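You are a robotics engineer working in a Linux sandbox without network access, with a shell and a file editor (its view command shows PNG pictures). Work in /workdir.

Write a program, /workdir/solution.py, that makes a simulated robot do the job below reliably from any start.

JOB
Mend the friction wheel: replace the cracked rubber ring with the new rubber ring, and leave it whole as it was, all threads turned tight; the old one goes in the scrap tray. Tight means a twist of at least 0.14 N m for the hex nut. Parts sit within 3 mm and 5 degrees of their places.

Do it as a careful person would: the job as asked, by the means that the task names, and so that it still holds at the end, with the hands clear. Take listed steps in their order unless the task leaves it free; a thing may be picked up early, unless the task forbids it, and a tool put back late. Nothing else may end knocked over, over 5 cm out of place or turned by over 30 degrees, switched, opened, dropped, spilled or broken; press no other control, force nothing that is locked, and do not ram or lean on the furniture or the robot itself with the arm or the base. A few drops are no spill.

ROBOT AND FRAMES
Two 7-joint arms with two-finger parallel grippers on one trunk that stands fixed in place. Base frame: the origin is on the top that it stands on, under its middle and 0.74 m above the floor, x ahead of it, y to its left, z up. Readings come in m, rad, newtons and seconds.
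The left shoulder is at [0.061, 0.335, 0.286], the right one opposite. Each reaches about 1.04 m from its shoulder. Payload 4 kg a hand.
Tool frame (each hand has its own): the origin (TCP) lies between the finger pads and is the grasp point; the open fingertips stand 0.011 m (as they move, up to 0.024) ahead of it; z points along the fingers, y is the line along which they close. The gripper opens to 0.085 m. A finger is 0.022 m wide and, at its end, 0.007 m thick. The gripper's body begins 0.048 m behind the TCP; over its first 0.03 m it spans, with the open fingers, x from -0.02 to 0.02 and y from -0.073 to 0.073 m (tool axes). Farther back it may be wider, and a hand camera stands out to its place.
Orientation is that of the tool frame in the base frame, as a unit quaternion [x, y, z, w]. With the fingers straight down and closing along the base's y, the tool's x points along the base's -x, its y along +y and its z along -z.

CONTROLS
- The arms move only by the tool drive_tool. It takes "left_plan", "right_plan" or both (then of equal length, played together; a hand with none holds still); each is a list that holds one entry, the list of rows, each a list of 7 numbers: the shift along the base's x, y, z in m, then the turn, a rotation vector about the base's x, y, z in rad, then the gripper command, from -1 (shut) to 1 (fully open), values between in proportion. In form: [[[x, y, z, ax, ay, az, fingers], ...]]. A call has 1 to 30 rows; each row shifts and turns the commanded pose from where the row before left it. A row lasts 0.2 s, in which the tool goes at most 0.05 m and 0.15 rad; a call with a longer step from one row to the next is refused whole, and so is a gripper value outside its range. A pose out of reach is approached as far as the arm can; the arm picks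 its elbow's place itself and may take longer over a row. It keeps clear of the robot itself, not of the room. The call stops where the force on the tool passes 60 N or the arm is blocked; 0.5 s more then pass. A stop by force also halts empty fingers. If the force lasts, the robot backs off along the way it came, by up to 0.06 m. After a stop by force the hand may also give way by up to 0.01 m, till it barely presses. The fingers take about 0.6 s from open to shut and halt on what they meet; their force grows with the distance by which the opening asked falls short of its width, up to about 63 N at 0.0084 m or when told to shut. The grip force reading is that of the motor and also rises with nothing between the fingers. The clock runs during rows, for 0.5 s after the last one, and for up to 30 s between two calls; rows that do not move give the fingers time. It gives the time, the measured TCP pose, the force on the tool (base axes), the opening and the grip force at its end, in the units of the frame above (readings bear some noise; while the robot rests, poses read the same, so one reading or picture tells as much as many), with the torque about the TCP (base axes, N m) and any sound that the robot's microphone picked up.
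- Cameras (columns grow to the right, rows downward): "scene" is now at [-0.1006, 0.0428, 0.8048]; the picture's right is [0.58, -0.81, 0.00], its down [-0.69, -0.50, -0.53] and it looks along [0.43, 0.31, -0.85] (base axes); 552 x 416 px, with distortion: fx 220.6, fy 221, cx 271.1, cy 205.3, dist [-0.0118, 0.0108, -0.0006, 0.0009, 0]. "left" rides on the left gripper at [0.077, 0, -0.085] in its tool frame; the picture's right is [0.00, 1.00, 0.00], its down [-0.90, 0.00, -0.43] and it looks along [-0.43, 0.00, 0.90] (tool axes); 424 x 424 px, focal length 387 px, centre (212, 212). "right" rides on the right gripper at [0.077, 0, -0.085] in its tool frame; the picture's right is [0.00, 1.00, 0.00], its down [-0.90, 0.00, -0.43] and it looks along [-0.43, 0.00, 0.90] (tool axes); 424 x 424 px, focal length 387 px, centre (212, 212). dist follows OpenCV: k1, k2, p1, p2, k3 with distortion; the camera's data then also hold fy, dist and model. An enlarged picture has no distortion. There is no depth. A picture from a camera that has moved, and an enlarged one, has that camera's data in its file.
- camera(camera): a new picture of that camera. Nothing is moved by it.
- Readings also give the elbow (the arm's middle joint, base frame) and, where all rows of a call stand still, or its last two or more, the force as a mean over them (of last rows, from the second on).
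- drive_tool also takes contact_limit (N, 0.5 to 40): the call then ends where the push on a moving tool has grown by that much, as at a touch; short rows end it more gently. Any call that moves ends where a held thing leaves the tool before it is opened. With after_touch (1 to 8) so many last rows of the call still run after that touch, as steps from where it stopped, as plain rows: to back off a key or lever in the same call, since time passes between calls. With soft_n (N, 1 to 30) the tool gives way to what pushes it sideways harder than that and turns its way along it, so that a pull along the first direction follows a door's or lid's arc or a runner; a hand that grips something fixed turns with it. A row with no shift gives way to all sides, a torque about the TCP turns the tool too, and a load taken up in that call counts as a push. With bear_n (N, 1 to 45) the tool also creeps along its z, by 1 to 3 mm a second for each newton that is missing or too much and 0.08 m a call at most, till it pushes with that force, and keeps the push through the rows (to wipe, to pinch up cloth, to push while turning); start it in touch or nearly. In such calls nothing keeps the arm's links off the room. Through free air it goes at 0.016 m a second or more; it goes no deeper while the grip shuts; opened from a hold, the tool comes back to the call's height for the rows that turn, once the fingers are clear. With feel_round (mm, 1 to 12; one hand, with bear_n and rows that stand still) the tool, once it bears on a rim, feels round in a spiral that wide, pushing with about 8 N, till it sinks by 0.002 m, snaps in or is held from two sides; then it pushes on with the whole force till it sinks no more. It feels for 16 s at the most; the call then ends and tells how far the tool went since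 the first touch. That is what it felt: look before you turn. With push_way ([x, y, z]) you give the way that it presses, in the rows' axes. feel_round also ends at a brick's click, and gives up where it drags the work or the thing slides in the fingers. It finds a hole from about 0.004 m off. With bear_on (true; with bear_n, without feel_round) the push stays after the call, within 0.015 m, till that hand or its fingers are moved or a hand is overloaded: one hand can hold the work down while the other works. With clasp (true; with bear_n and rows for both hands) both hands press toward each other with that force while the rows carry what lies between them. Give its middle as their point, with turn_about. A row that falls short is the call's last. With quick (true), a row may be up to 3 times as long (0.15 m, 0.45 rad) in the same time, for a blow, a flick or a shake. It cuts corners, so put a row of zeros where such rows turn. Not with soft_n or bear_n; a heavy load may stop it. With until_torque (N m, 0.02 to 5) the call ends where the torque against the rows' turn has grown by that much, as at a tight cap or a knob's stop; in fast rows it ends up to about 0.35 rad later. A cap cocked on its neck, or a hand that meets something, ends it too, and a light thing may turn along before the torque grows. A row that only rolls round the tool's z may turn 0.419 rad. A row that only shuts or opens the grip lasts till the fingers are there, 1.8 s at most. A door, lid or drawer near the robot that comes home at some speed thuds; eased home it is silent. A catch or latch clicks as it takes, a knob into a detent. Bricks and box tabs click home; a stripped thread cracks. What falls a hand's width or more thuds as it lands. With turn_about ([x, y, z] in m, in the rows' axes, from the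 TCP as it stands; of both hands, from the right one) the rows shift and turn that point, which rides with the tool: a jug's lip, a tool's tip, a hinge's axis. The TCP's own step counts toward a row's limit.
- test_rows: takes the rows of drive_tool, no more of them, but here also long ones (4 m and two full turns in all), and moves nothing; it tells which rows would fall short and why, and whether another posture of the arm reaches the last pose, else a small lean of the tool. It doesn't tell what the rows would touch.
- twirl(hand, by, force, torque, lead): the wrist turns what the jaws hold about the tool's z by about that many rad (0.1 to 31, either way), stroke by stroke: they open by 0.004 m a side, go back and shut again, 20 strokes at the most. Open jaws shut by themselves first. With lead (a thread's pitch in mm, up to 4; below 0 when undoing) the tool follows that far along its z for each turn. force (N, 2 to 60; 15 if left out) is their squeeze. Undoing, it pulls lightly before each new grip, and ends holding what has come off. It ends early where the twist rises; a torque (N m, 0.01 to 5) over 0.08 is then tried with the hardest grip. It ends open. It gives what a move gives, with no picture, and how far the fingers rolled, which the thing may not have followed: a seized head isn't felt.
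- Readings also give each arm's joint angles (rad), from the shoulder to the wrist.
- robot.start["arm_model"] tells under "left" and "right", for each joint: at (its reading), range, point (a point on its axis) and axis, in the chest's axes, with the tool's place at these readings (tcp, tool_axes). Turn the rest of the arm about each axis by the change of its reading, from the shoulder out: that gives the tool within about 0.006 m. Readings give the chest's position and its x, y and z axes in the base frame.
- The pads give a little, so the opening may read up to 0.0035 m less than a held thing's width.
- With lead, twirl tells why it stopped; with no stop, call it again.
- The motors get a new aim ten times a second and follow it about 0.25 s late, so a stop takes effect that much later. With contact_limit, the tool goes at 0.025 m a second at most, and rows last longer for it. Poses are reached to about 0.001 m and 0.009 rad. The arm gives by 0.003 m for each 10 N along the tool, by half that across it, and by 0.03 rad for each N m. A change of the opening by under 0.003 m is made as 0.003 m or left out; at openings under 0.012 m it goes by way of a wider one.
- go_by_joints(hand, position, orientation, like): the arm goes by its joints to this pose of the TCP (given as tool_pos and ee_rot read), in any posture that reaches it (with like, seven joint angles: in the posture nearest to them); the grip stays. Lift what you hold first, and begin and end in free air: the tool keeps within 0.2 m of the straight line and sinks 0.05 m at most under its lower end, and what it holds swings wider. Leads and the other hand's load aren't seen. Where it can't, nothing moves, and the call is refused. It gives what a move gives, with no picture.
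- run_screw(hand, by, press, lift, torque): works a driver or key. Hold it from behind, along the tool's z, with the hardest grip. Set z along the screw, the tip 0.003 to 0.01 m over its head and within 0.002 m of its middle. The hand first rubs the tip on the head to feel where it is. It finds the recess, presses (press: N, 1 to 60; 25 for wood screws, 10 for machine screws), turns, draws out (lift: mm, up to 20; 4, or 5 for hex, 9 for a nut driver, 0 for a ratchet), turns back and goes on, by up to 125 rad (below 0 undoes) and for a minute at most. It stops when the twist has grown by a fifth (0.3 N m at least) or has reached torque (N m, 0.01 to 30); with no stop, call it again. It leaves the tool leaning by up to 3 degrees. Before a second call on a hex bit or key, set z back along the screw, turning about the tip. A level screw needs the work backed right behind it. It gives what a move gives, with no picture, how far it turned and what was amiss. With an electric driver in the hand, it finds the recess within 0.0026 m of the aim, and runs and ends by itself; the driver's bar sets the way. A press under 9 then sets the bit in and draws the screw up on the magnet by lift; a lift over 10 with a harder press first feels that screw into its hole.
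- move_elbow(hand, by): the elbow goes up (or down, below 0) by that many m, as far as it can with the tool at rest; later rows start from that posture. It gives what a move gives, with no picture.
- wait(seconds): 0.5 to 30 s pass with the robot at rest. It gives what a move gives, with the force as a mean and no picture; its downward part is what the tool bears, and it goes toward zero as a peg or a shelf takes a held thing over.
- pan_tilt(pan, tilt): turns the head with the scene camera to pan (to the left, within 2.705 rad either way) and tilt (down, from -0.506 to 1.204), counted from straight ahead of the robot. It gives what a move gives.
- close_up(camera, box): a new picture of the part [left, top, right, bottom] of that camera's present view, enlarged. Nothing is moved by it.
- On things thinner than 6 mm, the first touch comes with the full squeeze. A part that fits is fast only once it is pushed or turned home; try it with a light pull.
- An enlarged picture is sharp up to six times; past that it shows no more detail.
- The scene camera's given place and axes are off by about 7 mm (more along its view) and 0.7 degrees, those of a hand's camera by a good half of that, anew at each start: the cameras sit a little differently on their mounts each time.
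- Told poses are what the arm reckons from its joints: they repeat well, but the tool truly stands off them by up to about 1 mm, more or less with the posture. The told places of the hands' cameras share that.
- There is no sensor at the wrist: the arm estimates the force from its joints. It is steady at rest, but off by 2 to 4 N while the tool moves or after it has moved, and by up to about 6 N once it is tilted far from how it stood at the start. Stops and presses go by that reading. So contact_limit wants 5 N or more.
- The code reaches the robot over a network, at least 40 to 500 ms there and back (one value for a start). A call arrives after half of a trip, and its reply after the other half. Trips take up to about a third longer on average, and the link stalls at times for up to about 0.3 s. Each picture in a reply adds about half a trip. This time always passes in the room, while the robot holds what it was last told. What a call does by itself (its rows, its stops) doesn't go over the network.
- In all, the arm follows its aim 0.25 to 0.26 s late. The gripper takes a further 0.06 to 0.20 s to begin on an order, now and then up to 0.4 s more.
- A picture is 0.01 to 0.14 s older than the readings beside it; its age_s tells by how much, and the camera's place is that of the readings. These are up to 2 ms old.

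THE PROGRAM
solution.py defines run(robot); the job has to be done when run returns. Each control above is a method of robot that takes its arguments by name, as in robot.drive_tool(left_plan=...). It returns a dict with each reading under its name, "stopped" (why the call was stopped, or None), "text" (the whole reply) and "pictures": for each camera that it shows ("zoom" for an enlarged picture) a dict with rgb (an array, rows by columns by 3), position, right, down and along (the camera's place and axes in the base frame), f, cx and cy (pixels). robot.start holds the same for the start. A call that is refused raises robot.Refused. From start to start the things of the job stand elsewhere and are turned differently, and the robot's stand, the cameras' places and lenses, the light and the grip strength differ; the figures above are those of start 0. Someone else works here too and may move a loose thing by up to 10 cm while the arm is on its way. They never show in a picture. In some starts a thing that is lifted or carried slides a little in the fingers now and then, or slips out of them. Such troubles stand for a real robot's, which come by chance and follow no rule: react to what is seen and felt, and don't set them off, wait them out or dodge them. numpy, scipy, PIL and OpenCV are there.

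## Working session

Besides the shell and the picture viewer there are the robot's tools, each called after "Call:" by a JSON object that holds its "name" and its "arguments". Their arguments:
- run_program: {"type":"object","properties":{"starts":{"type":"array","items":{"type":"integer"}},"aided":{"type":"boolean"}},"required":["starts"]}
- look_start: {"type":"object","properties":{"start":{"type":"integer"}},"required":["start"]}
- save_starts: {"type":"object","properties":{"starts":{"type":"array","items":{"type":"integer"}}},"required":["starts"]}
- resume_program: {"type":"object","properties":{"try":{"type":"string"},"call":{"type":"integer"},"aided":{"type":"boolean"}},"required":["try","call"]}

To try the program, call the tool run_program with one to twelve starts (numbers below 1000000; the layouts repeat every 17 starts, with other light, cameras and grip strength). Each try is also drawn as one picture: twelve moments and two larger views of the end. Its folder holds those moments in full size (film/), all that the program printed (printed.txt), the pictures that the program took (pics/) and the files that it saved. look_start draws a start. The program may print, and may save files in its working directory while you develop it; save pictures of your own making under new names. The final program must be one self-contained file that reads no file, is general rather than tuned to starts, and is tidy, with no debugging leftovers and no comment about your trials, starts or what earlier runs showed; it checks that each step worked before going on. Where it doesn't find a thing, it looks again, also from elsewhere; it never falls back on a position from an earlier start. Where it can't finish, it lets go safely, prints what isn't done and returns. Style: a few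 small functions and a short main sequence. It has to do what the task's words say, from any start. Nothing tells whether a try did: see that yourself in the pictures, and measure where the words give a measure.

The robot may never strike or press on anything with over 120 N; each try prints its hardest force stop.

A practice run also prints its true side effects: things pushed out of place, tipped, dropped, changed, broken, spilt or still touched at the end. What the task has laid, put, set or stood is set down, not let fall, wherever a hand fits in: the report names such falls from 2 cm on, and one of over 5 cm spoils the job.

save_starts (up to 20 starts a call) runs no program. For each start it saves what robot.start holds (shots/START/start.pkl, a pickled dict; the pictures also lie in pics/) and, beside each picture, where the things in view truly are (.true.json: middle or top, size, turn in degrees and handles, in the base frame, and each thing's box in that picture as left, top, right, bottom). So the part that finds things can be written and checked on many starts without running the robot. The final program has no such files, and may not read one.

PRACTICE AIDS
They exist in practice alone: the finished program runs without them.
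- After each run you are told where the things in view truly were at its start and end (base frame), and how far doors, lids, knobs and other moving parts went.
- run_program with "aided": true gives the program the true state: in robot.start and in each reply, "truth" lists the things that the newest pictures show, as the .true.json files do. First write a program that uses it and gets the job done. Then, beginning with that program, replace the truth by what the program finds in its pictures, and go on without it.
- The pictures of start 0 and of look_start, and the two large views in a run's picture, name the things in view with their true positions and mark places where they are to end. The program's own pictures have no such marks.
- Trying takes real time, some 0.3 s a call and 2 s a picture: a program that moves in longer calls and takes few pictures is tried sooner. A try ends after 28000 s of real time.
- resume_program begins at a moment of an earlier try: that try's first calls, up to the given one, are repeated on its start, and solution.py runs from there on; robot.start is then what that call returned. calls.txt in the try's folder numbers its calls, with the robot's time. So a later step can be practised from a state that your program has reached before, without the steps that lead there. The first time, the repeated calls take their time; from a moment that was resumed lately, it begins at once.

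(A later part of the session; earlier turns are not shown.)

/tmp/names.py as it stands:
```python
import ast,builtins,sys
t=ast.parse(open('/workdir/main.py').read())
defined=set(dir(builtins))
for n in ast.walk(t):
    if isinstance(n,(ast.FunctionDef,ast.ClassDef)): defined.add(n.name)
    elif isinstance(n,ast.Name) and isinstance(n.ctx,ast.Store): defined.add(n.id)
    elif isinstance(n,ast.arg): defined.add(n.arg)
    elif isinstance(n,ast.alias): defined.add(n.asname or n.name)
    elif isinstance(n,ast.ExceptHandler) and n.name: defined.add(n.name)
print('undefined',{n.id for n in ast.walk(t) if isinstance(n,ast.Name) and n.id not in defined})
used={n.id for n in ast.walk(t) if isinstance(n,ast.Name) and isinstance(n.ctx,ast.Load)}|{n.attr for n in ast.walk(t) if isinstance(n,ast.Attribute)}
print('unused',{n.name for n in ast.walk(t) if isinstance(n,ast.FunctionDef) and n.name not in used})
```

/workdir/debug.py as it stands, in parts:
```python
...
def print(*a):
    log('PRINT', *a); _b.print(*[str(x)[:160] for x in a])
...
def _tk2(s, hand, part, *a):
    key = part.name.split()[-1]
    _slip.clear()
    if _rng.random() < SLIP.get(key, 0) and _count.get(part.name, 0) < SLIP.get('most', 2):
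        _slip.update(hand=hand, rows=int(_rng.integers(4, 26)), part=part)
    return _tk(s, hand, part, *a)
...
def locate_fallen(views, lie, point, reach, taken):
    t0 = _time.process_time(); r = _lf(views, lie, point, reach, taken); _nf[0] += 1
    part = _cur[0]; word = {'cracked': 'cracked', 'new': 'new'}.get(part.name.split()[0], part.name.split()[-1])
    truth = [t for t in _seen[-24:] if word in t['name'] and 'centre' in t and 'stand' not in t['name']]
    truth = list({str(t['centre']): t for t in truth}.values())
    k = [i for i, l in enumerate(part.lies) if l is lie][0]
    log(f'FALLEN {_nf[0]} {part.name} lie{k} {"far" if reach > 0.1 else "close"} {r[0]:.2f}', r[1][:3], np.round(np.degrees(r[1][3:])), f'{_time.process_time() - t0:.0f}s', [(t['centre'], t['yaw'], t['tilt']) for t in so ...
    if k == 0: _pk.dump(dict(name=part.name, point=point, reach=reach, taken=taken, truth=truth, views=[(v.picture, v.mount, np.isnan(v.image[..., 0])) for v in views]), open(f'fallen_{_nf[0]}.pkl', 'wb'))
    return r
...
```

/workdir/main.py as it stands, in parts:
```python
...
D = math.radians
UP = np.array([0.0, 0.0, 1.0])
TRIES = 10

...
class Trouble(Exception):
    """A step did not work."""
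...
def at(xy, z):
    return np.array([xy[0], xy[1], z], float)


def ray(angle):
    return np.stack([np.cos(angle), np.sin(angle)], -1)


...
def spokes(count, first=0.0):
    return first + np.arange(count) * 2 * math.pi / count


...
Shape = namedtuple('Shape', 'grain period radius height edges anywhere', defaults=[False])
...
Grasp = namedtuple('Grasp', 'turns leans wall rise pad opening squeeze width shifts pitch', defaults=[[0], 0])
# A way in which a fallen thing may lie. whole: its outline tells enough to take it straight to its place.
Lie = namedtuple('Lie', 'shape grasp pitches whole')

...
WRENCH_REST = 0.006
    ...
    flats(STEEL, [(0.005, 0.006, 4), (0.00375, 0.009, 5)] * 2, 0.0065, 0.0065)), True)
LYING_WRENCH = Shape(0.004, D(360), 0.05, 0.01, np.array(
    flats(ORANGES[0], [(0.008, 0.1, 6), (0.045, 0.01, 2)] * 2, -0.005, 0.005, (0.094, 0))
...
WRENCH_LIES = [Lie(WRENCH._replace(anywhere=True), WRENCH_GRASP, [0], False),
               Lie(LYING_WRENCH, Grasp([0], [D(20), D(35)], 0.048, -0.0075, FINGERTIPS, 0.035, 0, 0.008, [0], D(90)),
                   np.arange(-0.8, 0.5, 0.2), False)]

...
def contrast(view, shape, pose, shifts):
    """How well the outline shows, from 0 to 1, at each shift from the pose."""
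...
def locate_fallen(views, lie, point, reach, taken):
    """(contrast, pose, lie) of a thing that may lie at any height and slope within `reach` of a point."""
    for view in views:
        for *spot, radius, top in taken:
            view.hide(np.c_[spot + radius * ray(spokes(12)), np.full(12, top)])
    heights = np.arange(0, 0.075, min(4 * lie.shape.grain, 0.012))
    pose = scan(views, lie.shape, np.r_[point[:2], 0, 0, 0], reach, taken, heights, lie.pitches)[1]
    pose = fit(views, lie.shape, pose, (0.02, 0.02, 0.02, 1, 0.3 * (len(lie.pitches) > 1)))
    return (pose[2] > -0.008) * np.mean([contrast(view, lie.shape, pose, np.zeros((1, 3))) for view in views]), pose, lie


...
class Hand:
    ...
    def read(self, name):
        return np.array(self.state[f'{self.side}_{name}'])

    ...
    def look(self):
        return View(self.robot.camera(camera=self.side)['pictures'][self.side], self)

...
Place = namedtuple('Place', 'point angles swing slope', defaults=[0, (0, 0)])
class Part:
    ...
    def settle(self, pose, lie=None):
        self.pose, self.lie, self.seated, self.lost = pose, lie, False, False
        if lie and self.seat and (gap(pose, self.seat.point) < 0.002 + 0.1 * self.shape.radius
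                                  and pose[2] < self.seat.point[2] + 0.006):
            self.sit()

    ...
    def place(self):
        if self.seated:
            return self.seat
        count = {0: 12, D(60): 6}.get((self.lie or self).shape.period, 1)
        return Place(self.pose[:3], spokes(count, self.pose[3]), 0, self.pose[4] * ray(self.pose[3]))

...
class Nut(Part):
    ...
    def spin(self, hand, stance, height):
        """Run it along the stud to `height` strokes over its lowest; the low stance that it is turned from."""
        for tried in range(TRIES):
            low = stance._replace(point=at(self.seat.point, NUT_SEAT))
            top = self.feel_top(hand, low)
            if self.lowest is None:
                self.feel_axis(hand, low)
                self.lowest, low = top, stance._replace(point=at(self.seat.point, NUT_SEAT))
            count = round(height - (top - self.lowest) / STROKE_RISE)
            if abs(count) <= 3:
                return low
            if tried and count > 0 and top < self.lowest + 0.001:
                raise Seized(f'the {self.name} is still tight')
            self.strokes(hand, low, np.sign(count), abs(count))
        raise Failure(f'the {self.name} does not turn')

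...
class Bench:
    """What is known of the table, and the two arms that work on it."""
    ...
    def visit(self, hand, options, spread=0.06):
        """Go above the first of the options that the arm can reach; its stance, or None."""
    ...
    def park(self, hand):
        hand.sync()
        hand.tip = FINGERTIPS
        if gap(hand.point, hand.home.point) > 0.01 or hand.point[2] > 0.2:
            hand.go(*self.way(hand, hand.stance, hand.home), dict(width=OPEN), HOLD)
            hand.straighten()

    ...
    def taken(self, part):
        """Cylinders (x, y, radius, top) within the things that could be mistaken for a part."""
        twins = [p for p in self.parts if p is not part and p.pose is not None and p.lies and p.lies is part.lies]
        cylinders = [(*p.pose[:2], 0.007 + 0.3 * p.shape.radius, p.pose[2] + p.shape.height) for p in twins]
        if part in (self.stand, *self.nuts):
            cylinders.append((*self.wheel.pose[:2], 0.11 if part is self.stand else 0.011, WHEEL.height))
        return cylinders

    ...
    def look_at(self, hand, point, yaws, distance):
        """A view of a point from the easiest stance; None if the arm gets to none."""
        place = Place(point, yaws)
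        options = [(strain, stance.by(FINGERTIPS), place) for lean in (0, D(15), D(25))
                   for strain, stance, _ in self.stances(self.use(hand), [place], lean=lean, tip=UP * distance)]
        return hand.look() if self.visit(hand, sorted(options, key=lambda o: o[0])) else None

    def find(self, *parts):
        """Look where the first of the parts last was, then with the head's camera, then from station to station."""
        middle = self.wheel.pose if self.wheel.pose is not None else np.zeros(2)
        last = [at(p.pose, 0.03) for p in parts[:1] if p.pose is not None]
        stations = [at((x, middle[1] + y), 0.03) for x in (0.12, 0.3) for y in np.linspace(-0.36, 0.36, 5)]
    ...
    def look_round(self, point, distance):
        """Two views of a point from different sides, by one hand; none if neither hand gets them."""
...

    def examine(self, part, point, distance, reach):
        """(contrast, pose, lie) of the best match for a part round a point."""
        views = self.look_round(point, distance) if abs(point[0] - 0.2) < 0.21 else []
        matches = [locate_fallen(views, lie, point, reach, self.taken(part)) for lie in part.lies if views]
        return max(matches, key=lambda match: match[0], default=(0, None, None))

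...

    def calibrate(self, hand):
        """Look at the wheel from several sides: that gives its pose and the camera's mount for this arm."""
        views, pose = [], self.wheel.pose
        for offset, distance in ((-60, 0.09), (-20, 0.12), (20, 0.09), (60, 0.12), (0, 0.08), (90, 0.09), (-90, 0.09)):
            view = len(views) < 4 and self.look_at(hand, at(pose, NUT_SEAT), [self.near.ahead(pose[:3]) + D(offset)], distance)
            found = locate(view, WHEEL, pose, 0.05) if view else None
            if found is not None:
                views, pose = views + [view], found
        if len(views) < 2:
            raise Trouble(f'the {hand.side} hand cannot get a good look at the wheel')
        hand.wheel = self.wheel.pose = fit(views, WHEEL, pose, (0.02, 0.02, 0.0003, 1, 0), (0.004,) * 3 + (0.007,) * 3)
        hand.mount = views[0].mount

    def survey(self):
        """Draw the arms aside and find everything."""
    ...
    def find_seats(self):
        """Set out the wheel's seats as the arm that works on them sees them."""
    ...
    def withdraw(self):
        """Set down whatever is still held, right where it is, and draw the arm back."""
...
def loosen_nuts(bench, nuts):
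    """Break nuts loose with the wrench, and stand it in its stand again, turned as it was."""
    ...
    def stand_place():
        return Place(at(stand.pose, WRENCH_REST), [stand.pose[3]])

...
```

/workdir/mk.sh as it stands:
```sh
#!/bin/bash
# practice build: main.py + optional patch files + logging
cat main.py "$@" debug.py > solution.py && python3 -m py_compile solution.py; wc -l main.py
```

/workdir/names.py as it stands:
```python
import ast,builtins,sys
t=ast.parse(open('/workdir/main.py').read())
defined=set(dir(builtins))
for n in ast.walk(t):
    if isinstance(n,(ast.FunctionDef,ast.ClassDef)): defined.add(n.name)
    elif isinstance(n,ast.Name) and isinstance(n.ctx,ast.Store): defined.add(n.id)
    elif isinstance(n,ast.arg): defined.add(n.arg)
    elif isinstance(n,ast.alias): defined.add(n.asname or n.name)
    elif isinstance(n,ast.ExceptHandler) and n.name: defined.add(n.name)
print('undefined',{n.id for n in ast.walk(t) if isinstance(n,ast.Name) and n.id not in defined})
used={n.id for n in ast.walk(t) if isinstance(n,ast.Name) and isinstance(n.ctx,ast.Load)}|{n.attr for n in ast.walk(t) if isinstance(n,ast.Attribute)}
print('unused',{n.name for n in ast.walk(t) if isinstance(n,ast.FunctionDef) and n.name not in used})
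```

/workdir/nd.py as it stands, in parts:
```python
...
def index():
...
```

```bash
cd /workdir && python3 - <<'E'
s=open('main.py').read()
def rep(a,b):
    global s
    assert s.count(a)==1,(s.count(a),a)
    s=s.replace(a,b)
rep("TRIES = 10","TRIES = 14")
rep("for tried in range(TRIES):","for tried in range(8):")
rep("""# A way in which a fallen thing may lie. whole: its outline tells enough to take it straight to its place.
Lie = namedtuple('Lie', 'shape grasp pitches whole')""","""# A way in which a fallen thing may lie. whole: its outline tells enough to take it straight to its place;
# clear: the contrast at which that outline counts as seen.
Lie = namedtuple('Lie', 'shape grasp pitches whole clear', defaults=[0.64])""")
rep("LYING_WRENCH = Shape(0.004, D(360), 0.05, 0.01,","LYING_WRENCH = Shape(0.004, D(360), 0.1, 0.01,")
rep("""FINGERTIPS, 0.035, 0, 0.008, [0], D(90)),
                   np.arange(-0.8, 0.5, 0.2), False)]""","""FINGERTIPS, 0.025, 0, 0.008, [0], D(90)),
                   np.arange(-0.8, 0.5, 0.2), False, 0.56)]""")
rep('''    """(contrast, pose, lie) of a thing that may lie at any height and slope within `reach` of a point."""''',
    '''    """(contrast to spare, pose, lie) of a thing that may lie at any height and slope within `reach` of a point."""''')
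rep("""    return (pose[2] > -0.008) * np.mean([contrast(view, lie.shape, pose, np.zeros((1, 3))) for view in views]), pose, lie
""","""    score = (pose[2] > -0.008) * np.mean([contrast(view, lie.shape, pose, np.zeros((1, 3))) for view in views])
    return score - lie.clear, pose, lie
""")
rep("""        return hand.look() if self.visit(hand, sorted(options, key=lambda o: o[0])) else None
""","""        try:
            return hand.look() if self.visit(hand, sorted(options, key=lambda o: o[0])) else None
        except Trouble as trouble:
            print('No view from there:', trouble)
            return self.park(hand)
""")
a=s.index("    def examine(self"); b=s.index("    def calibrate(self")
s=s[:a]+'''    def examine(self, part, spot):
        """Look for a part round a spot, however it may lie, from afar and then from close by; True if it shows."""
        point, distance = at(spot, 0.02), 0.15 + part.shape.radius
        for reach, doubt in ((0.11, 0.13), (0.006 + part.shape.radius, 0)):
            views = self.look_round(point, distance) if abs(point[0] - 0.2) < 0.21 else []
            if not views:
                return False
            spare, pose, lie = max((locate_fallen(views, lie, point, reach, self.taken(part)) for lie in part.lies),
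                                   key=lambda match: match[0])
            if spare < -doubt:
                return False
            point, distance = pose[:3], 0.07 + lie.shape.radius
        part.settle(pose, lie)
        return True

    def search(self, part):
        """Find a lost part: round where it last was, then all over the table."""
        last = part.pose
        if part.lies and any(self.examine(part, last[:2] + offset) for offset in [(0, 0), *0.12 * ray(spokes(6))]):
            return
        self.find(part)
        if part.lies and not self.examine(part, part.pose):
            part.pose, part.lost = last, True
            raise Trouble(f'the {part.name} is not to be found')

'''+s[b:]
rep("return Place(at(stand.pose, WRENCH_REST), [stand.pose[3]])","return Place(at(stand.pose, WRENCH_REST), spokes(2, stand.pose[3]))")
open('main.py','w').write(s)
s=open('debug.py').read()
s=s.replace("rows=int(_rng.integers(4, 26))","rows=int(_rng.integers(9 if key == 'wrench' else 4, 26))").replace("{r[0]:.2f}', r[1][:3]","{r[0] + lie.clear:.2f}', r[1][:3]")
open('debug.py','w').write(s)
E
cat > slipw.py <<'E'

SLIP = dict(wrench=1, most=1)
def run(robot):
    bench = Bench(robot)
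    try:
        bench.survey(); bench.find_seats(); loosen_nuts(bench, bench.nuts)
        print('loose')
    except (Trouble, Failure) as trouble:
        print('FAILED', trouble)
    bench.withdraw()
E
python3 names.py; ./mk.sh slipw.py
```

```text
undefined set()
unused {'run', '__init__'}
1137 main.py
```

Call:
{"name": "run_program", "arguments": {"starts": [17,18,19,20,21,22,23,24,25,26,27,29], "aided": true}}

```text
start 17: the program ran to its end; ended at 310 s after 143 calls; force stops 0; side effects: none; picture: runs/039_start17/film.png
truly, at the start (base frame, m): new rubber ring middle [0.259, 0.083, 0.007], turned 17.0 degrees; side plate middle [0.2, 0.28, 0.056], turned 90.0 degrees; cracked rubber ring middle [0.2, 0.28, 0.04], turned 90.0 degrees; scrap tray middle [0.24, 0.617, 0.015], turned 74.0 degrees
truly, at the end (base frame, m): new rubber ring middle [0.259, 0.083, 0.007], turned 17.0 degrees; side plate middle [0.2, 0.28, 0.056], turned 90.0 degrees; hex nut middle [0.165, 0.28, 0.055], turned 137.0 degrees; hex nut middle [0.218, 0.25, 0.055], turned 138.0 degrees; hex nut middle [0.218, 0.31, 0.055], turned 156.0 degrees; cracked rubber ring middle [0.2, 0.28, 0.04], turned 90.0 degrees; scrap top [0.24, 0.617, 0.004], turned 74.0 degrees; scrap tray middle [0.24, 0.617, 0.015], turned 74.0 degrees; socket wrench middle [0.074, 0.466, 0.057], turned 85.0 degrees; wrench stand middle [0.073, 0.467, 0.019], turned 85.0 degrees
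Trying again: the left arm stopped: INJECTED: the held thing left the tool
loose

start 18: the program ran to its end; ended at 4392 s after 1052 calls; force stops 0; side effects: none; picture: runs/039_start18/film.png
truly, at the start (base frame, m): new rubber ring middle [0.243, -0.515, 0.007], turned 154.0 degrees; side plate middle [0.2, -0.27, 0.056], turned 90.0 degrees; cracked rubber ring middle [0.2, -0.27, 0.04], turned 90.0 degrees; scrap top [0.255, -0.07, 0.004], turned 65.0 degrees; scrap tray middle [0.255, -0.07, 0.015], turned 65.0 degrees
truly, at the end (base frame, m): new rubber ring middle [0.243, -0.515, 0.007], turned 154.0 degrees; side plate middle [0.2, -0.27, 0.056], turned 90.0 degrees; hex nut middle [0.217, -0.3, 0.055], turned 90.0 degrees; cracked rubber ring middle [0.2, -0.27, 0.04], turned 90.0 degrees; scrap top [0.255, -0.07, 0.004], turned 65.0 degrees; socket wrench middle [0.365, -0.367, 0.009], turned 117.0 degrees; leaflet middle [-0.1, -0.422, 0.133], turned 92.0 degrees
Trying again: the right arm stopped: INJECTED: the held thing left the tool
Trying again: the wrench is not to be found
Trying again: the wrench is not to be found
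Trying again: the wrench is not to be found
Trying again: the wrench is not to be found
Trying again: the wrench is not to be found
Trying again: the wrench is not to be found
Trying again: the wrench is not to be found
Trying again: the wrench is not to be found
Trying again: the wrench is not to be found
Trying again: the wrench is not to be found
Trying again: the wrench is not to be found
Trying again: the wrench is not to be found
FAILED the work on the wrench keeps going wrong

start 19: the program ran to its end; ended at 676 s after 194 calls; force stops 0; side effects: none; picture: runs/039_start19/film.png
truly, at the start (base frame, m): new rubber ring middle [0.248, -0.514, 0.007], turned 108.0 degrees; side plate middle [0.2, -0.32, 0.056], turned 90.0 degrees; cracked rubber ring middle [0.2, -0.32, 0.04], turned 90.0 degrees; scrap top [0.278, -0.074, 0.004], turned 113.0 degrees; scrap tray middle [0.278, -0.074, 0.015], turned 113.0 degrees
truly, at the end (base frame, m): new rubber ring middle [0.248, -0.514, 0.007], turned 108.0 degrees; side plate middle [0.2, -0.32, 0.056], turned 90.0 degrees; hex nut middle [0.217, -0.35, 0.055], turned 158.0 degrees; hex nut middle [0.217, -0.29, 0.055], turned 177.0 degrees; cracked rubber ring middle [0.199, -0.32, 0.04], turned 90.0 degrees; scrap top [0.278, -0.074, 0.004], turned 113.0 degrees
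Trying again: the right arm stopped: INJECTED: the held thing left the tool
loose

start 20: the program ran to its end; ended at 552 s after 177 calls; force stops 0; side effects: none; picture: runs/039_start20/film.png
truly, at the start (base frame, m): new rubber ring middle [0.195, -0.504, 0.007], turned -45.0 degrees; side plate middle [0.2, -0.32, 0.056], turned 90.0 degrees; cracked rubber ring middle [0.2, -0.32, 0.04], turned 90.0 degrees; scrap top [0.282, -0.014, 0.004], turned 118.0 degrees; scrap tray middle [0.282, -0.014, 0.015], turned 118.0 degrees
truly, at the end (base frame, m): new rubber ring middle [0.195, -0.504, 0.007], turned -45.0 degrees; side plate middle [0.2, -0.32, 0.056], turned 90.0 degrees; hex nut middle [0.217, -0.35, 0.055], turned 160.0 degrees; hex nut middle [0.217, -0.29, 0.055], turned 180.0 degrees; cracked rubber ring middle [0.199, -0.32, 0.04], turned 89.0 degrees; scrap top [0.282, -0.014, 0.004], turned 118.0 degrees; leaflet middle [-0.111, -0.439, 0.133], turned 94.0 degrees; scrap tray middle [0.282, -0.014, 0.015], turned 118.0 degrees
Trying again: the right arm stopped: INJECTED: the held thing left the tool
Trying again: the grip on the wrench failed
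Trying again: the right arm stopped: out of reach
Trying again: the right arm stopped: out of reach
Trying again: the right arm stopped: out of reach
loose

start 21: the program ran to its end; ended at 262 s after 112 calls; force stops 0; side effects: none; picture: runs/039_start21/film.png
truly, at the start (base frame, m): new rubber ring middle [0.19, -0.375, 0.007], turned -178.0 degrees; side plate middle [0.2, -0.22, 0.056], turned 90.0 degrees; cracked rubber ring middle [0.2, -0.22, 0.04], turned 90.0 degrees; scrap top [0.302, -0.017, 0.004], turned 93.0 degrees; scrap tray middle [0.302, -0.017, 0.015], turned 93.0 degrees
truly, at the end (base frame, m): new rubber ring middle [0.19, -0.375, 0.007], turned -178.0 degrees; side plate middle [0.2, -0.22, 0.056], turned 90.0 degrees; cracked rubber ring middle [0.2, -0.22, 0.04], turned 90.0 degrees; scrap top [0.302, -0.017, 0.004], turned 93.0 degrees; scrap tray middle [0.302, -0.017, 0.015], turned 93.0 degrees
Trying again: the right arm stopped: INJECTED: the held thing left the tool
loose

start 22: the program ran to its end; ended at 356 s after 131 calls; force stops 0; side effects: none; picture: runs/039_start22/film.png
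truly, at the start (base frame, m): new rubber ring middle [0.291, -0.594, 0.007], turned 103.0 degrees; side plate middle [0.2, -0.32, 0.056], turned 90.0 degrees; cracked rubber ring middle [0.2, -0.32, 0.04], turned 90.0 degrees; scrap top [0.255, -0.004, 0.004], turned 101.0 degrees; scrap tray middle [0.255, -0.004, 0.015], turned 101.0 degrees
truly, at the end (base frame, m): new rubber ring middle [0.291, -0.594, 0.007], turned 103.0 degrees; side plate middle [0.2, -0.32, 0.056], turned 90.0 degrees; cracked rubber ring middle [0.2, -0.32, 0.04], turned 90.0 degrees; scrap top [0.255, -0.004, 0.004], turned 101.0 degrees; leaflet middle [-0.133, -0.432, 0.133], turned 90.0 degrees; scrap tray middle [0.255, -0.004, 0.015], turned 101.0 degrees
Trying again: the right arm stopped: INJECTED: the held thing left the tool
loose

start 23: the program ran to its end; ended at 306 s after 116 calls; force stops 0; side effects: none; picture: runs/039_start23/film.png
truly, at the start (base frame, m): new rubber ring middle [0.315, 0.055, 0.007], turned 58.0 degrees; side plate middle [0.15, 0.13, 0.056], turned 90.0 degrees; cracked rubber ring middle [0.15, 0.13, 0.04], turned 90.0 degrees; scrap top [0.234, 0.346, 0.004], turned 86.0 degrees; scrap tray middle [0.234, 0.346, 0.015], turned 86.0 degrees
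truly, at the end (base frame, m): new rubber ring middle [0.315, 0.055, 0.007], turned 58.0 degrees; side plate middle [0.15, 0.13, 0.056], turned 90.0 degrees; hex nut middle [0.115, 0.13, 0.055], turned 156.0 degrees; hex nut middle [0.168, 0.1, 0.055], turned 160.0 degrees; hex nut middle [0.168, 0.16, 0.055], turned 176.0 degrees; cracked rubber ring middle [0.15, 0.13, 0.04], turned 90.0 degrees; scrap top [0.234, 0.346, 0.004], turned 86.0 degrees; scrap tray middle [0.234, 0.346, 0.015], turned 86.0 degrees
Trying again: the left arm stopped: INJECTED: the held thing left the tool
loose

start 24: the program ran to its end; ended at 462 s after 160 calls; force stops 0; side effects: none; picture: runs/039_start24/film.png
truly, at the start (base frame, m): new rubber ring middle [0.277, -0.495, 0.007], turned -22.0 degrees; side plate middle [0.2, -0.27, 0.056], turned 90.0 degrees; cracked rubber ring middle [0.2, -0.27, 0.04], turned 90.0 degrees; scrap top [0.194, 0.059, 0.004], turned 72.0 degrees
truly, at the end (base frame, m): new rubber ring middle [0.277, -0.495, 0.007], turned -22.0 degrees; side plate middle [0.2, -0.27, 0.056], turned 90.0 degrees; cracked rubber ring middle [0.199, -0.271, 0.04], turned 89.0 degrees; scrap top [0.194, 0.059, 0.004], turned 72.0 degrees; scrap tray middle [0.194, 0.059, 0.015], turned 72.0 degrees
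Trying again: the right arm stopped: INJECTED: the held thing left the tool
Trying again: the grip on the wrench failed
Trying again: the right arm stopped: out of reach
Trying again: the right arm stopped: out of reach
Trying again: the right arm stopped: out of reach
Trying again: the right arm stopped: out of reach
loose

start 25: the program ran to its end; ended at 422 s after 162 calls; force stops 0; side effects: none; picture: runs/039_start25/film.png
truly, at the start (base frame, m): new rubber ring middle [0.321, -0.415, 0.007], turned 73.0 degrees; side plate middle [0.2, -0.32, 0.056], turned 90.0 degrees; cracked rubber ring middle [0.2, -0.32, 0.04], turned 90.0 degrees; scrap top [0.278, -0.138, 0.004], turned 83.0 degrees; scrap tray middle [0.278, -0.138, 0.015], turned 83.0 degrees
truly, at the end (base frame, m): new rubber ring middle [0.321, -0.415, 0.007], turned 73.0 degrees; side plate middle [0.2, -0.32, 0.056], turned 90.0 degrees; cracked rubber ring middle [0.2, -0.32, 0.04], turned 90.0 degrees; scrap top [0.278, -0.137, 0.004], turned 83.0 degrees
Trying again: the right arm stopped: INJECTED: the held thing left the tool
Trying again: the left arm stopped: stopped in row 19 (left hand): the held thing left the tool; the commanded pose is now the measured one
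loose

start 26: the program ran to its end; ended at 786 s after 425 calls; force stops 0; side effects: none; picture: runs/039_start26/film.png
truly, at the start (base frame, m): new rubber ring middle [0.297, -0.513, 0.007], turned 99.0 degrees; side plate middle [0.2, -0.32, 0.056], turned 90.0 degrees; cracked rubber ring middle [0.2, -0.32, 0.04], turned 90.0 degrees; scrap top [0.22, -0.026, 0.004], turned 79.0 degrees; scrap tray middle [0.22, -0.026, 0.015], turned 79.0 degrees
truly, at the end (base frame, m): new rubber ring middle [0.297, -0.513, 0.007], turned 99.0 degrees; side plate middle [0.2, -0.32, 0.056], turned 90.0 degrees; cracked rubber ring middle [0.2, -0.32, 0.04], turned 90.0 degrees; scrap top [0.22, -0.026, 0.004], turned 79.0 degrees; scrap tray middle [0.22, -0.026, 0.015], turned 79.0 degrees
Trying again: the right arm stopped: INJECTED: the held thing left the tool
Trying again: no arm can move the wrench
Trying again: no arm can move the wrench
Trying again: no arm can move the wrench
Trying again: no arm can move the wrench
Trying again: no arm can move the wrench
Trying again: no arm can move the wrench
Trying again: no arm can move the wrench
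Trying again: no arm can move the wrench
Trying again: no arm can move the wrench
Trying again: no arm can move the wrench
Trying again: no arm can move the wrench
Trying again: no arm can move the wrench
Trying again: no arm can move the wrench
FAILED the work on the wrench keeps going wrong

start 27: the program ran to its end; ended at 889 s after 271 calls; force stops 0; side effects: none; picture: runs/039_start27/film.png
truly, at the start (base frame, m): new rubber ring middle [0.208, 0.237, 0.007], turned 96.0 degrees; side plate middle [0.15, 0.07, 0.056], turned -90.0 degrees; cracked rubber ring middle [0.15, 0.07, 0.04], turned -90.0 degrees; scrap top [0.07, -0.179, 0.004], turned -88.0 degrees; auger grease tin middle [0.579, 0.53, 0.463], turned -89.0 degrees; leaflet middle [0.449, 0.081, 0.133], turned -88.0 degrees; gearbox oil bottle middle [0.579, 0.4, 0.528], turned -107.0 degrees; socket wrench middle [0.255, -0.139, 0.057], turned -63.0 degrees; wrench stand middle [0.255, -0.139, 0.019], turned -63.0 degrees
truly, at the end (base frame, m): new rubber ring middle [0.208, 0.237, 0.007], turned 96.0 degrees; side plate middle [0.15, 0.07, 0.056], turned -90.0 degrees; cracked rubber ring middle [0.15, 0.07, 0.04], turned -90.0 degrees; scrap top [0.07, -0.179, 0.004], turned -88.0 degrees; socket wrench middle [0.255, -0.14, 0.057], turned 116.0 degrees; wrench stand middle [0.255, -0.139, 0.019], turned -63.0 degrees; auger grease tin middle [0.579, 0.53, 0.463], turned -89.0 degrees; scrap tray middle [0.07, -0.179, 0.015], turned -88.0 degrees; chute slick can middle [0.579, -0.45, 0.514], turned -106.0 degrees; gearbox oil bottle middle [0.579, 0.4, 0.528], turned -107.0 degrees; leaflet middle [0.472, 0.082, 0.133], turned -86.0 degrees
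Trying again: the left arm stopped: INJECTED: the held thing left the tool
Trying again: the grip on the wrench failed
Trying again: the grip on the wrench failed
Trying again: the grip on the wrench failed
Trying again: the grip on the wrench failed
Trying again: the right arm stopped: stopped in row 22 (right hand): the held thing left the tool; the commanded pose is now the measured one
loose

start 29: the program ran to its end; ended at 4076 s after 839 calls; force stops 0; side effects: none; picture: runs/039_start29/film.png
truly, at the start (base frame, m): new rubber ring middle [0.309, -0.401, 0.007], turned 178.0 degrees; side plate middle [0.2, -0.22, 0.056], turned 90.0 degrees; hex nut middle [0.165, -0.22, 0.055], turned 90.0 degrees; hex nut middle [0.217, -0.19, 0.055], turned 90.0 degrees; cracked rubber ring middle [0.2, -0.22, 0.04], turned 90.0 degrees; scrap top [0.288, 0.053, 0.004], turned 115.0 degrees; scrap tray middle [0.288, 0.053, 0.015], turned 115.0 degrees
truly, at the end (base frame, m): new rubber ring middle [0.309, -0.401, 0.007], turned 178.0 degrees; side plate middle [0.2, -0.22, 0.056], turned 90.0 degrees; hex nut middle [0.165, -0.22, 0.055], turned 90.0 degrees; hex nut middle [0.217, -0.25, 0.055], turned 90.0 degrees; hex nut middle [0.217, -0.19, 0.055], turned 90.0 degrees; cracked rubber ring middle [0.2, -0.22, 0.04], turned 90.0 degrees; scrap top [0.288, 0.053, 0.004], turned 115.0 degrees; scrap tray middle [0.288, 0.053, 0.015], turned 115.0 degrees
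Trying again: the right arm stopped: INJECTED: the held thing left the tool
Trying again: the wrench is not to be found
Trying again: the wrench is not to be found
Trying again: the wrench is not to be found
Trying again: the wrench is not to be found
Trying again: the wrench is not to be found
Trying again: the wrench is not to be found
Trying again: the wrench is not to be found
Trying again: the wrench is not to be found
Trying again: the wrench is not to be found
Trying again: the wrench is not to be found
Trying again: the wrench is not to be found
Trying again: the wrench is not to be found
Trying again: the wrench is not to be found
FAILED the work on the wrench keeps going wrong
```

```bash
cd /workdir; for s in 18 29 26; do echo == $s; awk '/PRINT/{p++} p==1{print NR": "$0}' runs/039_start$s/log.txt | grep "FALLEN.*lie1\|PRINT\|<< choose\|<< take\|<< put\|sight\|socket" | cut -c1-190 | head -24; done
```

```text
== 18
64: PRINT Trying again: the right arm stopped: INJECTED: the held thing left the tool
73:    #54 camera left ('hex nut', [0.217, -0.24, 0.055], 91.0, 0) ('socket ', [0.365, -0.367, 0.009], 117.0, 91)
77: FALLEN 2 wrench lie1 far 0.36 [ 0.2526 -0.3228  0.0435] [-171.  -35.] 35s [([0.365, -0.367, 0.009], 117.0, 91)]
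83: FALLEN 4 wrench lie1 far 0.70 [ 0.4111 -0.3448  0.0179] [-153.    6.] 31s [([0.365, -0.367, 0.009], 117.0, 91)]
89: FALLEN 6 wrench lie1 far 0.36 [ 0.2482 -0.2205  0.0095] [172. -49.] 35s [([0.365, -0.367, 0.009], 117.0, 91)]
95: FALLEN 8 wrench lie1 far 0.00 [ 0.2138 -0.1455 -0.0224] [-27. -26.] 37s [([0.365, -0.367, 0.009], 117.0, 91)]
117: FALLEN 10 wrench lie1 far 0.36 [ 0.1345 -0.2234  0.0293] [ 10. -20.] 37s [([0.365, -0.367, 0.009], 117.0, 91)]
132: FALLEN 12 wrench lie1 far 0.31 [ 0.226  -0.3265  0.0148] [ 44. -40.] 37s [([0.365, -0.367, 0.009], 117.0, 91)]
146: FALLEN 14 wrench lie1 far 0.36 [ 0.2641 -0.3173  0.0622] [98. 20.] 37s [([0.365, -0.367, 0.009], 117.0, 91)]
150: << sight  wrench  0.6000 -> True [ 0.3545 -0.3322  0.     -0.6448  0.    ]
165: FALLEN 16 wrench lie1 far 0.71 [ 0.4116 -0.3447  0.0179] [-153.    6.] 31s [([0.365, -0.367, 0.009], 117.0, 91)]
== 29
50: PRINT Trying again: the right arm stopped: INJECTED: the held thing left the tool
59:    #46 camera left ('socket ', [0.259, -0.133, 0.028], -16.0, 67)
63: FALLEN 2 wrench lie1 far 0.41 [ 0.1521 -0.1623  0.0213] [-100.  -41.] 35s [([0.259, -0.133, 0.028], -16.0, 67)]
69: FALLEN 4 wrench lie1 far 0.00 [ 0.2505 -0.2303 -0.0105] [77. -9.] 33s [([0.259, -0.133, 0.028], -16.0, 67)]
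75: FALLEN 6 wrench lie1 far 0.00 [ 0.3223 -0.0273 -0.0199] [ 28. -17.] 35s [([0.259, -0.133, 0.028], -16.0, 67)]
81: FALLEN 8 wrench lie1 far 0.25 [ 0.2012  0.0258 -0.0072] [106.   2.] 37s [([0.259, -0.133, 0.028], -16.0, 67)]
87: FALLEN 10 wrench lie1 far 0.31 [ 0.1388 -0.1754 -0.0019] [ 15. -36.] 38s [([0.259, -0.133, 0.028], -16.0, 67)]
100: FALLEN 12 wrench lie1 far 0.28 [ 0.1933 -0.281   0.0167] [ 15. -37.] 38s [([0.259, -0.133, 0.028], -16.0, 67)]
106: FALLEN 14 wrench lie1 far 0.40 [ 0.204  -0.1513  0.0343] [17.  1.] 37s [([0.259, -0.133, 0.028], -16.0, 67)]
113: << sight  wrench  0.6000 -> True [ 0.3069 -0.1005  0.      0.9746  0.    ]
123: FALLEN 16 wrench lie1 far 0.34 [ 0.2035 -0.1554  0.0103] [-16. -43.] 36s [([0.259, -0.133, 0.028], -16.0, 67)]
== 26
49: PRINT Trying again: the right arm stopped: INJECTED: the held thing left the tool
58:    #45 camera left ('socket ', [0.118, -0.244, 0.009], 141.0, 91)
62: FALLEN 2 wrench lie1 far 0.65 [ 0.1497 -0.2041  0.0159] [-128.    3.] 35s [([0.118, -0.244, 0.009], 141.0, 91)]
76: FALLEN 4 wrench lie1 close 0.65 [ 0.149  -0.2041  0.014 ] [-129.    3.] 8s [([0.118, -0.244, 0.009], 141.0, 91)]
80: << choose_grip  left wrench  -> None
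82: << choose_grip  right wrench  -> None
```

```bash
cd /workdir && for s in 20 24; do echo == $s; awk '/PRINT/{p++} p>=1&&p<=4{print NR": "$0}' runs/039_start$s/log.txt | grep -v "camera\|park\|FALLEN.*far\|lie0\|spots" | cut -c1-210 | tail -36; done
```

```text
== 20
106:    #77 drive l t=228 tip [ 0.277  -0.2837  0.1732] y-111 l0 w0.0851 g0 F [ 1  0 -1] q [ 1.2  0.9 -0.1  0.7]  
108:    #80 drive l t=232 tip [ 0.2762 -0.2823  0.1741] y-31 l-0 w0.0851 g0 F [-1 -2  0] q [ 1.3  0.9  0.2 -0.6]  
111: FALLEN 8 wrench lie1 close 0.71 [ 0.2854 -0.2797  0.0162] [-86.   2.] 7s [([0.29, -0.331, 0.012], 5.0, 88)]
112: << search  wrench -> None
114: << choose_grip  left wrench  -> None
117:    #82 drive l t=246 tip [0.3505 0.3345 0.1692] y0 l-0 w0.0851 g0 F [-1 -2  0] q [0.5 0.1 0.5 0.1]  
119: << choose_grip  right wrench  -> (0 0.6109 [ 0.2854 -0.2797  0.0162] y-86 l37)
120: >> take  right wrench 0 0.6109 [ 0.2854 -0.2797  0.0162] y-86 l37 t=246
121:    #85 drive r t=252 tip [ 0.29   -0.3274  0.1429] y-86 l37 w0.0247 g0 F [0 0 0] q [-0.7  0.4  0.  -0.4]  
122:    #86 drive r t=258 tip [ 0.2844 -0.2795  0.009 ] y-85 l37 w0.0247 g0 F [0 0 0] q [-0.7  0.8 -0.1 -0.1] contact_limit=7 
123:    #87 drive r t=260 tip [ 0.2845 -0.2794  0.009 ] y-85 l37 w0.0247 g0 F [0 0 0] q [-0.7  0.8 -0.1 -0.1] contact_limit=7 
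124:    #88 drive r t=261 tip [ 0.2843 -0.2793  0.01  ] y-86 l37 w0.0087 g56 F [ 1  0 -1] q [-0.7  0.8 -0.1 -0.1]  
125:    #89 drive r t=264 tip [ 0.2847 -0.2796  0.0403] y-86 l37 w0.0087 g56 F [ 1  0 -3] q [-0.7  0.7 -0.  -0.2] contact_limit=20 
126: << take  right wrench 0 0.6109 [ 0.2854 -0.2797  0.0162] y-86 l37 -> True
127:    #90 drive r t=265 tip [ 0.285  -0.2791  0.0608] y-86 l37 w0.0087 g56 F [ 1  1 -2] q [-0.7  0.6 -0.  -0.2] contact_limit=20 
128: >> set_aside  right  t=265
130:    #92 drive r t=270 tip [ 0.3637 -0.3051  0.0909] y-60 l-55 w0.0087 g56 F [ 0  1 -2] q [ 1.4  0.7  0.6 -2.6]  
131:    #93 drive r t=275 tip [ 0.3594 -0.3011  0.0003] y-60 l-55 w0.0087 g56 F [-1  1  0] q [ 1.5  1.   0.7 -2.7] contact_limit=7 stopped in row 23 (right hand): the force on the tool changed by as mu
132: << put  right  -> 0.0003
133:    #94 drive r t=277 tip [ 0.3432 -0.2715  0.0765] y-60 l-55 w0.0247 g0 F [-1  1 -1] q [ 1.5  0.9  0.6 -2.6]  
134: << release  right -> None
135: << set_aside  right  -> None
136: >> search  wrench t=277
138:    #95 drive r t=279 tip [ 0.3343 -0.3209  0.1269] y-53 l-48 w0.0247 g0 F [-1  0  0] q [ 1.5  0.5  0.7 -2.7]  
139: PRINT Trying again: the right arm stopped: out of reach
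140: >> recover  wrench t=279
141:    #96 drive r t=281 tip [ 0.312  -0.2917  0.1604] y-53 l-48 w0.0327 g0 F [-2  1 -2] q [ 1.6  0.4  0.6 -2.6]  
142: << recover  wrench -> None
143: >> search  wrench t=281
145:    #97 drive r t=283 tip [ 0.3182 -0.3157  0.1609] y-49 l-45 w0.0327 g0 F [-3  1 -2] q [ 1.4  0.3  0.4 -2.6]  
146: PRINT Trying again: the right arm stopped: out of reach
147: >> recover  wrench t=283
148:    #98 drive r t=285 tip [ 0.2954 -0.2889  0.1969] y-49 l-45 w0.0407 g0 F [ 0  1 -1] q [ 1.5  0.2  0.3 -2.6]  
149: << recover  wrench -> None
150: >> search  wrench t=285
152:    #99 drive r t=291 tip [ 0.3273 -0.3533  0.1935] y-41 l-38 w0.0407 g0 F [0 1 0] q [-0.8  0.3 -1.8 -2.5]  
== 24
107: FALLEN 8 wrench lie1 close 0.67 [ 0.2422 -0.1937  0.0267] [-47.  11.] 8s [([0.275, -0.232, 0.013], 43.0, 96)]
108: << search  wrench -> None
110: << choose_grip  left wrench  -> None
113:    #80 drive l t=228 tip [0.351  0.3356 0.1699] y0 l0 w0.0853 g0 F [-1 -3  3] q [0.3 0.1 0.3 0.1]  
115: << choose_grip  right wrench  -> (0 0.3491 [ 0.2422 -0.1937  0.0267] y-47 l31)
116: >> take  right wrench 0 0.3491 [ 0.2422 -0.1937  0.0267] y-47 l31 t=228
117:    #83 drive r t=234 tip [ 0.2733 -0.2277  0.1534] y-47 l31 w0.0252 g0 F [0 1 0] q [ 0.1  0.3  0.2 -0.4]  
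118:    #84 drive r t=240 tip [ 0.2429 -0.1926  0.0438] y-48 l31 w0.0252 g0 F [ 3  2 -1] q [ 0.   0.7  0.2 -0.1] contact_limit=7 stopped in row 29 (right hand): the force on the tool changed by as mu
119:    #85 drive r t=241 tip [ 0.2424 -0.1933  0.0471] y-48 l31 w0.0252 g0 F [ 1  2 -1] q [ 0.   0.6  0.2 -0.1]  
120:    #86 drive r t=244 tip [ 0.2424 -0.1942  0.0198] y-47 l31 w0.0252 g0 F [1 2 0] q [ 0.   0.7  0.1 -0.1] contact_limit=7 stopped in row 9 (right hand): the force on the tool changed by as muc
121:    #87 drive r t=245 tip [ 0.2421 -0.1941  0.0216] y-47 l31 w0.0088 g61 F [0 1 0] q [ 0.   0.7  0.1 -0.1]  
122:    #88 drive r t=247 tip [ 0.2418 -0.194   0.0521] y-47 l31 w0.0088 g61 F [ 2  1 -3] q [ 0.   0.6  0.2 -0.2] contact_limit=20 
123: << take  right wrench 0 0.3491 [ 0.2422 -0.1937  0.0267] y-47 l31 -> True
124:    #89 drive r t=249 tip [ 0.2419 -0.1945  0.0719] y-47 l31 w0.0088 g62 F [ 1  0 -2] q [ 0.1  0.6  0.2 -0.2] contact_limit=20 
125: >> set_aside  right  t=249
127:    test: fall short: row 4, 5 (row 4: the arm would meet the robot's body; short by 0.057 m and 0.0 rad; another posture of the arm reaches
128:    #92 drive r t=254 tip [ 0.343  -0.2242  0.0923] y-61 l-70 w0.0088 g62 F [ 0 -1  3] q [ 1.8  1.   0.8 -2.4]  
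129:    #93 drive r t=259 tip [ 0.3406 -0.2215 -0.0005] y-60 l-70 w0.0088 g62 F [-1 -2  4] q [ 1.7  1.3  0.7 -2.4] contact_limit=7 stopped in row 23 (right hand): the force on the tool changed by as mu
130: << put  right  -> -0.0005
131:    #94 drive r t=262 tip [ 0.3202 -0.1872  0.0659] y-60 l-70 w0.0247 g0 F [0 0 3] q [ 1.8  1.2  0.7 -2.5]  
132: << release  right -> None
133: << set_aside  right  -> None
134: >> search  wrench t=262
136:    #95 drive r t=264 tip [ 0.3256 -0.2931  0.1271] y-47 l-54 w0.0247 g0 F [-1  0  3] q [ 1.8  0.7  0.7 -2.7]  
137: PRINT Trying again: the right arm stopped: out of reach
138: >> recover  wrench t=264
139:    #96 drive r t=266 tip [ 0.2979 -0.2639  0.1559] y-47 l-54 w0.0328 g0 F [-1 -2  2] q [ 1.9  0.6  0.7 -2.6]  
140: << recover  wrench -> None
141: >> search  wrench t=266
143:    #97 drive r t=269 tip [ 0.31   -0.2885  0.1572] y-44 l-51 w0.0328 g0 F [0 0 2] q [ 1.3  0.4  0.  -2.9]  
144: PRINT Trying again: the right arm stopped: out of reach
145: >> recover  wrench t=269
146:    #98 drive r t=271 tip [ 0.2821 -0.2608  0.1883] y-44 l-51 w0.0408 g0 F [ 0 -1  1] q [ 1.4  0.3 -0.  -2.8]  
147: << recover  wrench -> None
148: >> search  wrench t=271
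150:    #99 drive r t=273 tip [ 0.3006 -0.2938  0.1862] y-40 l-47 w0.0408 g0 F [-2  0  2] q [ 0.9  0.2 -0.4 -2.8]  
```

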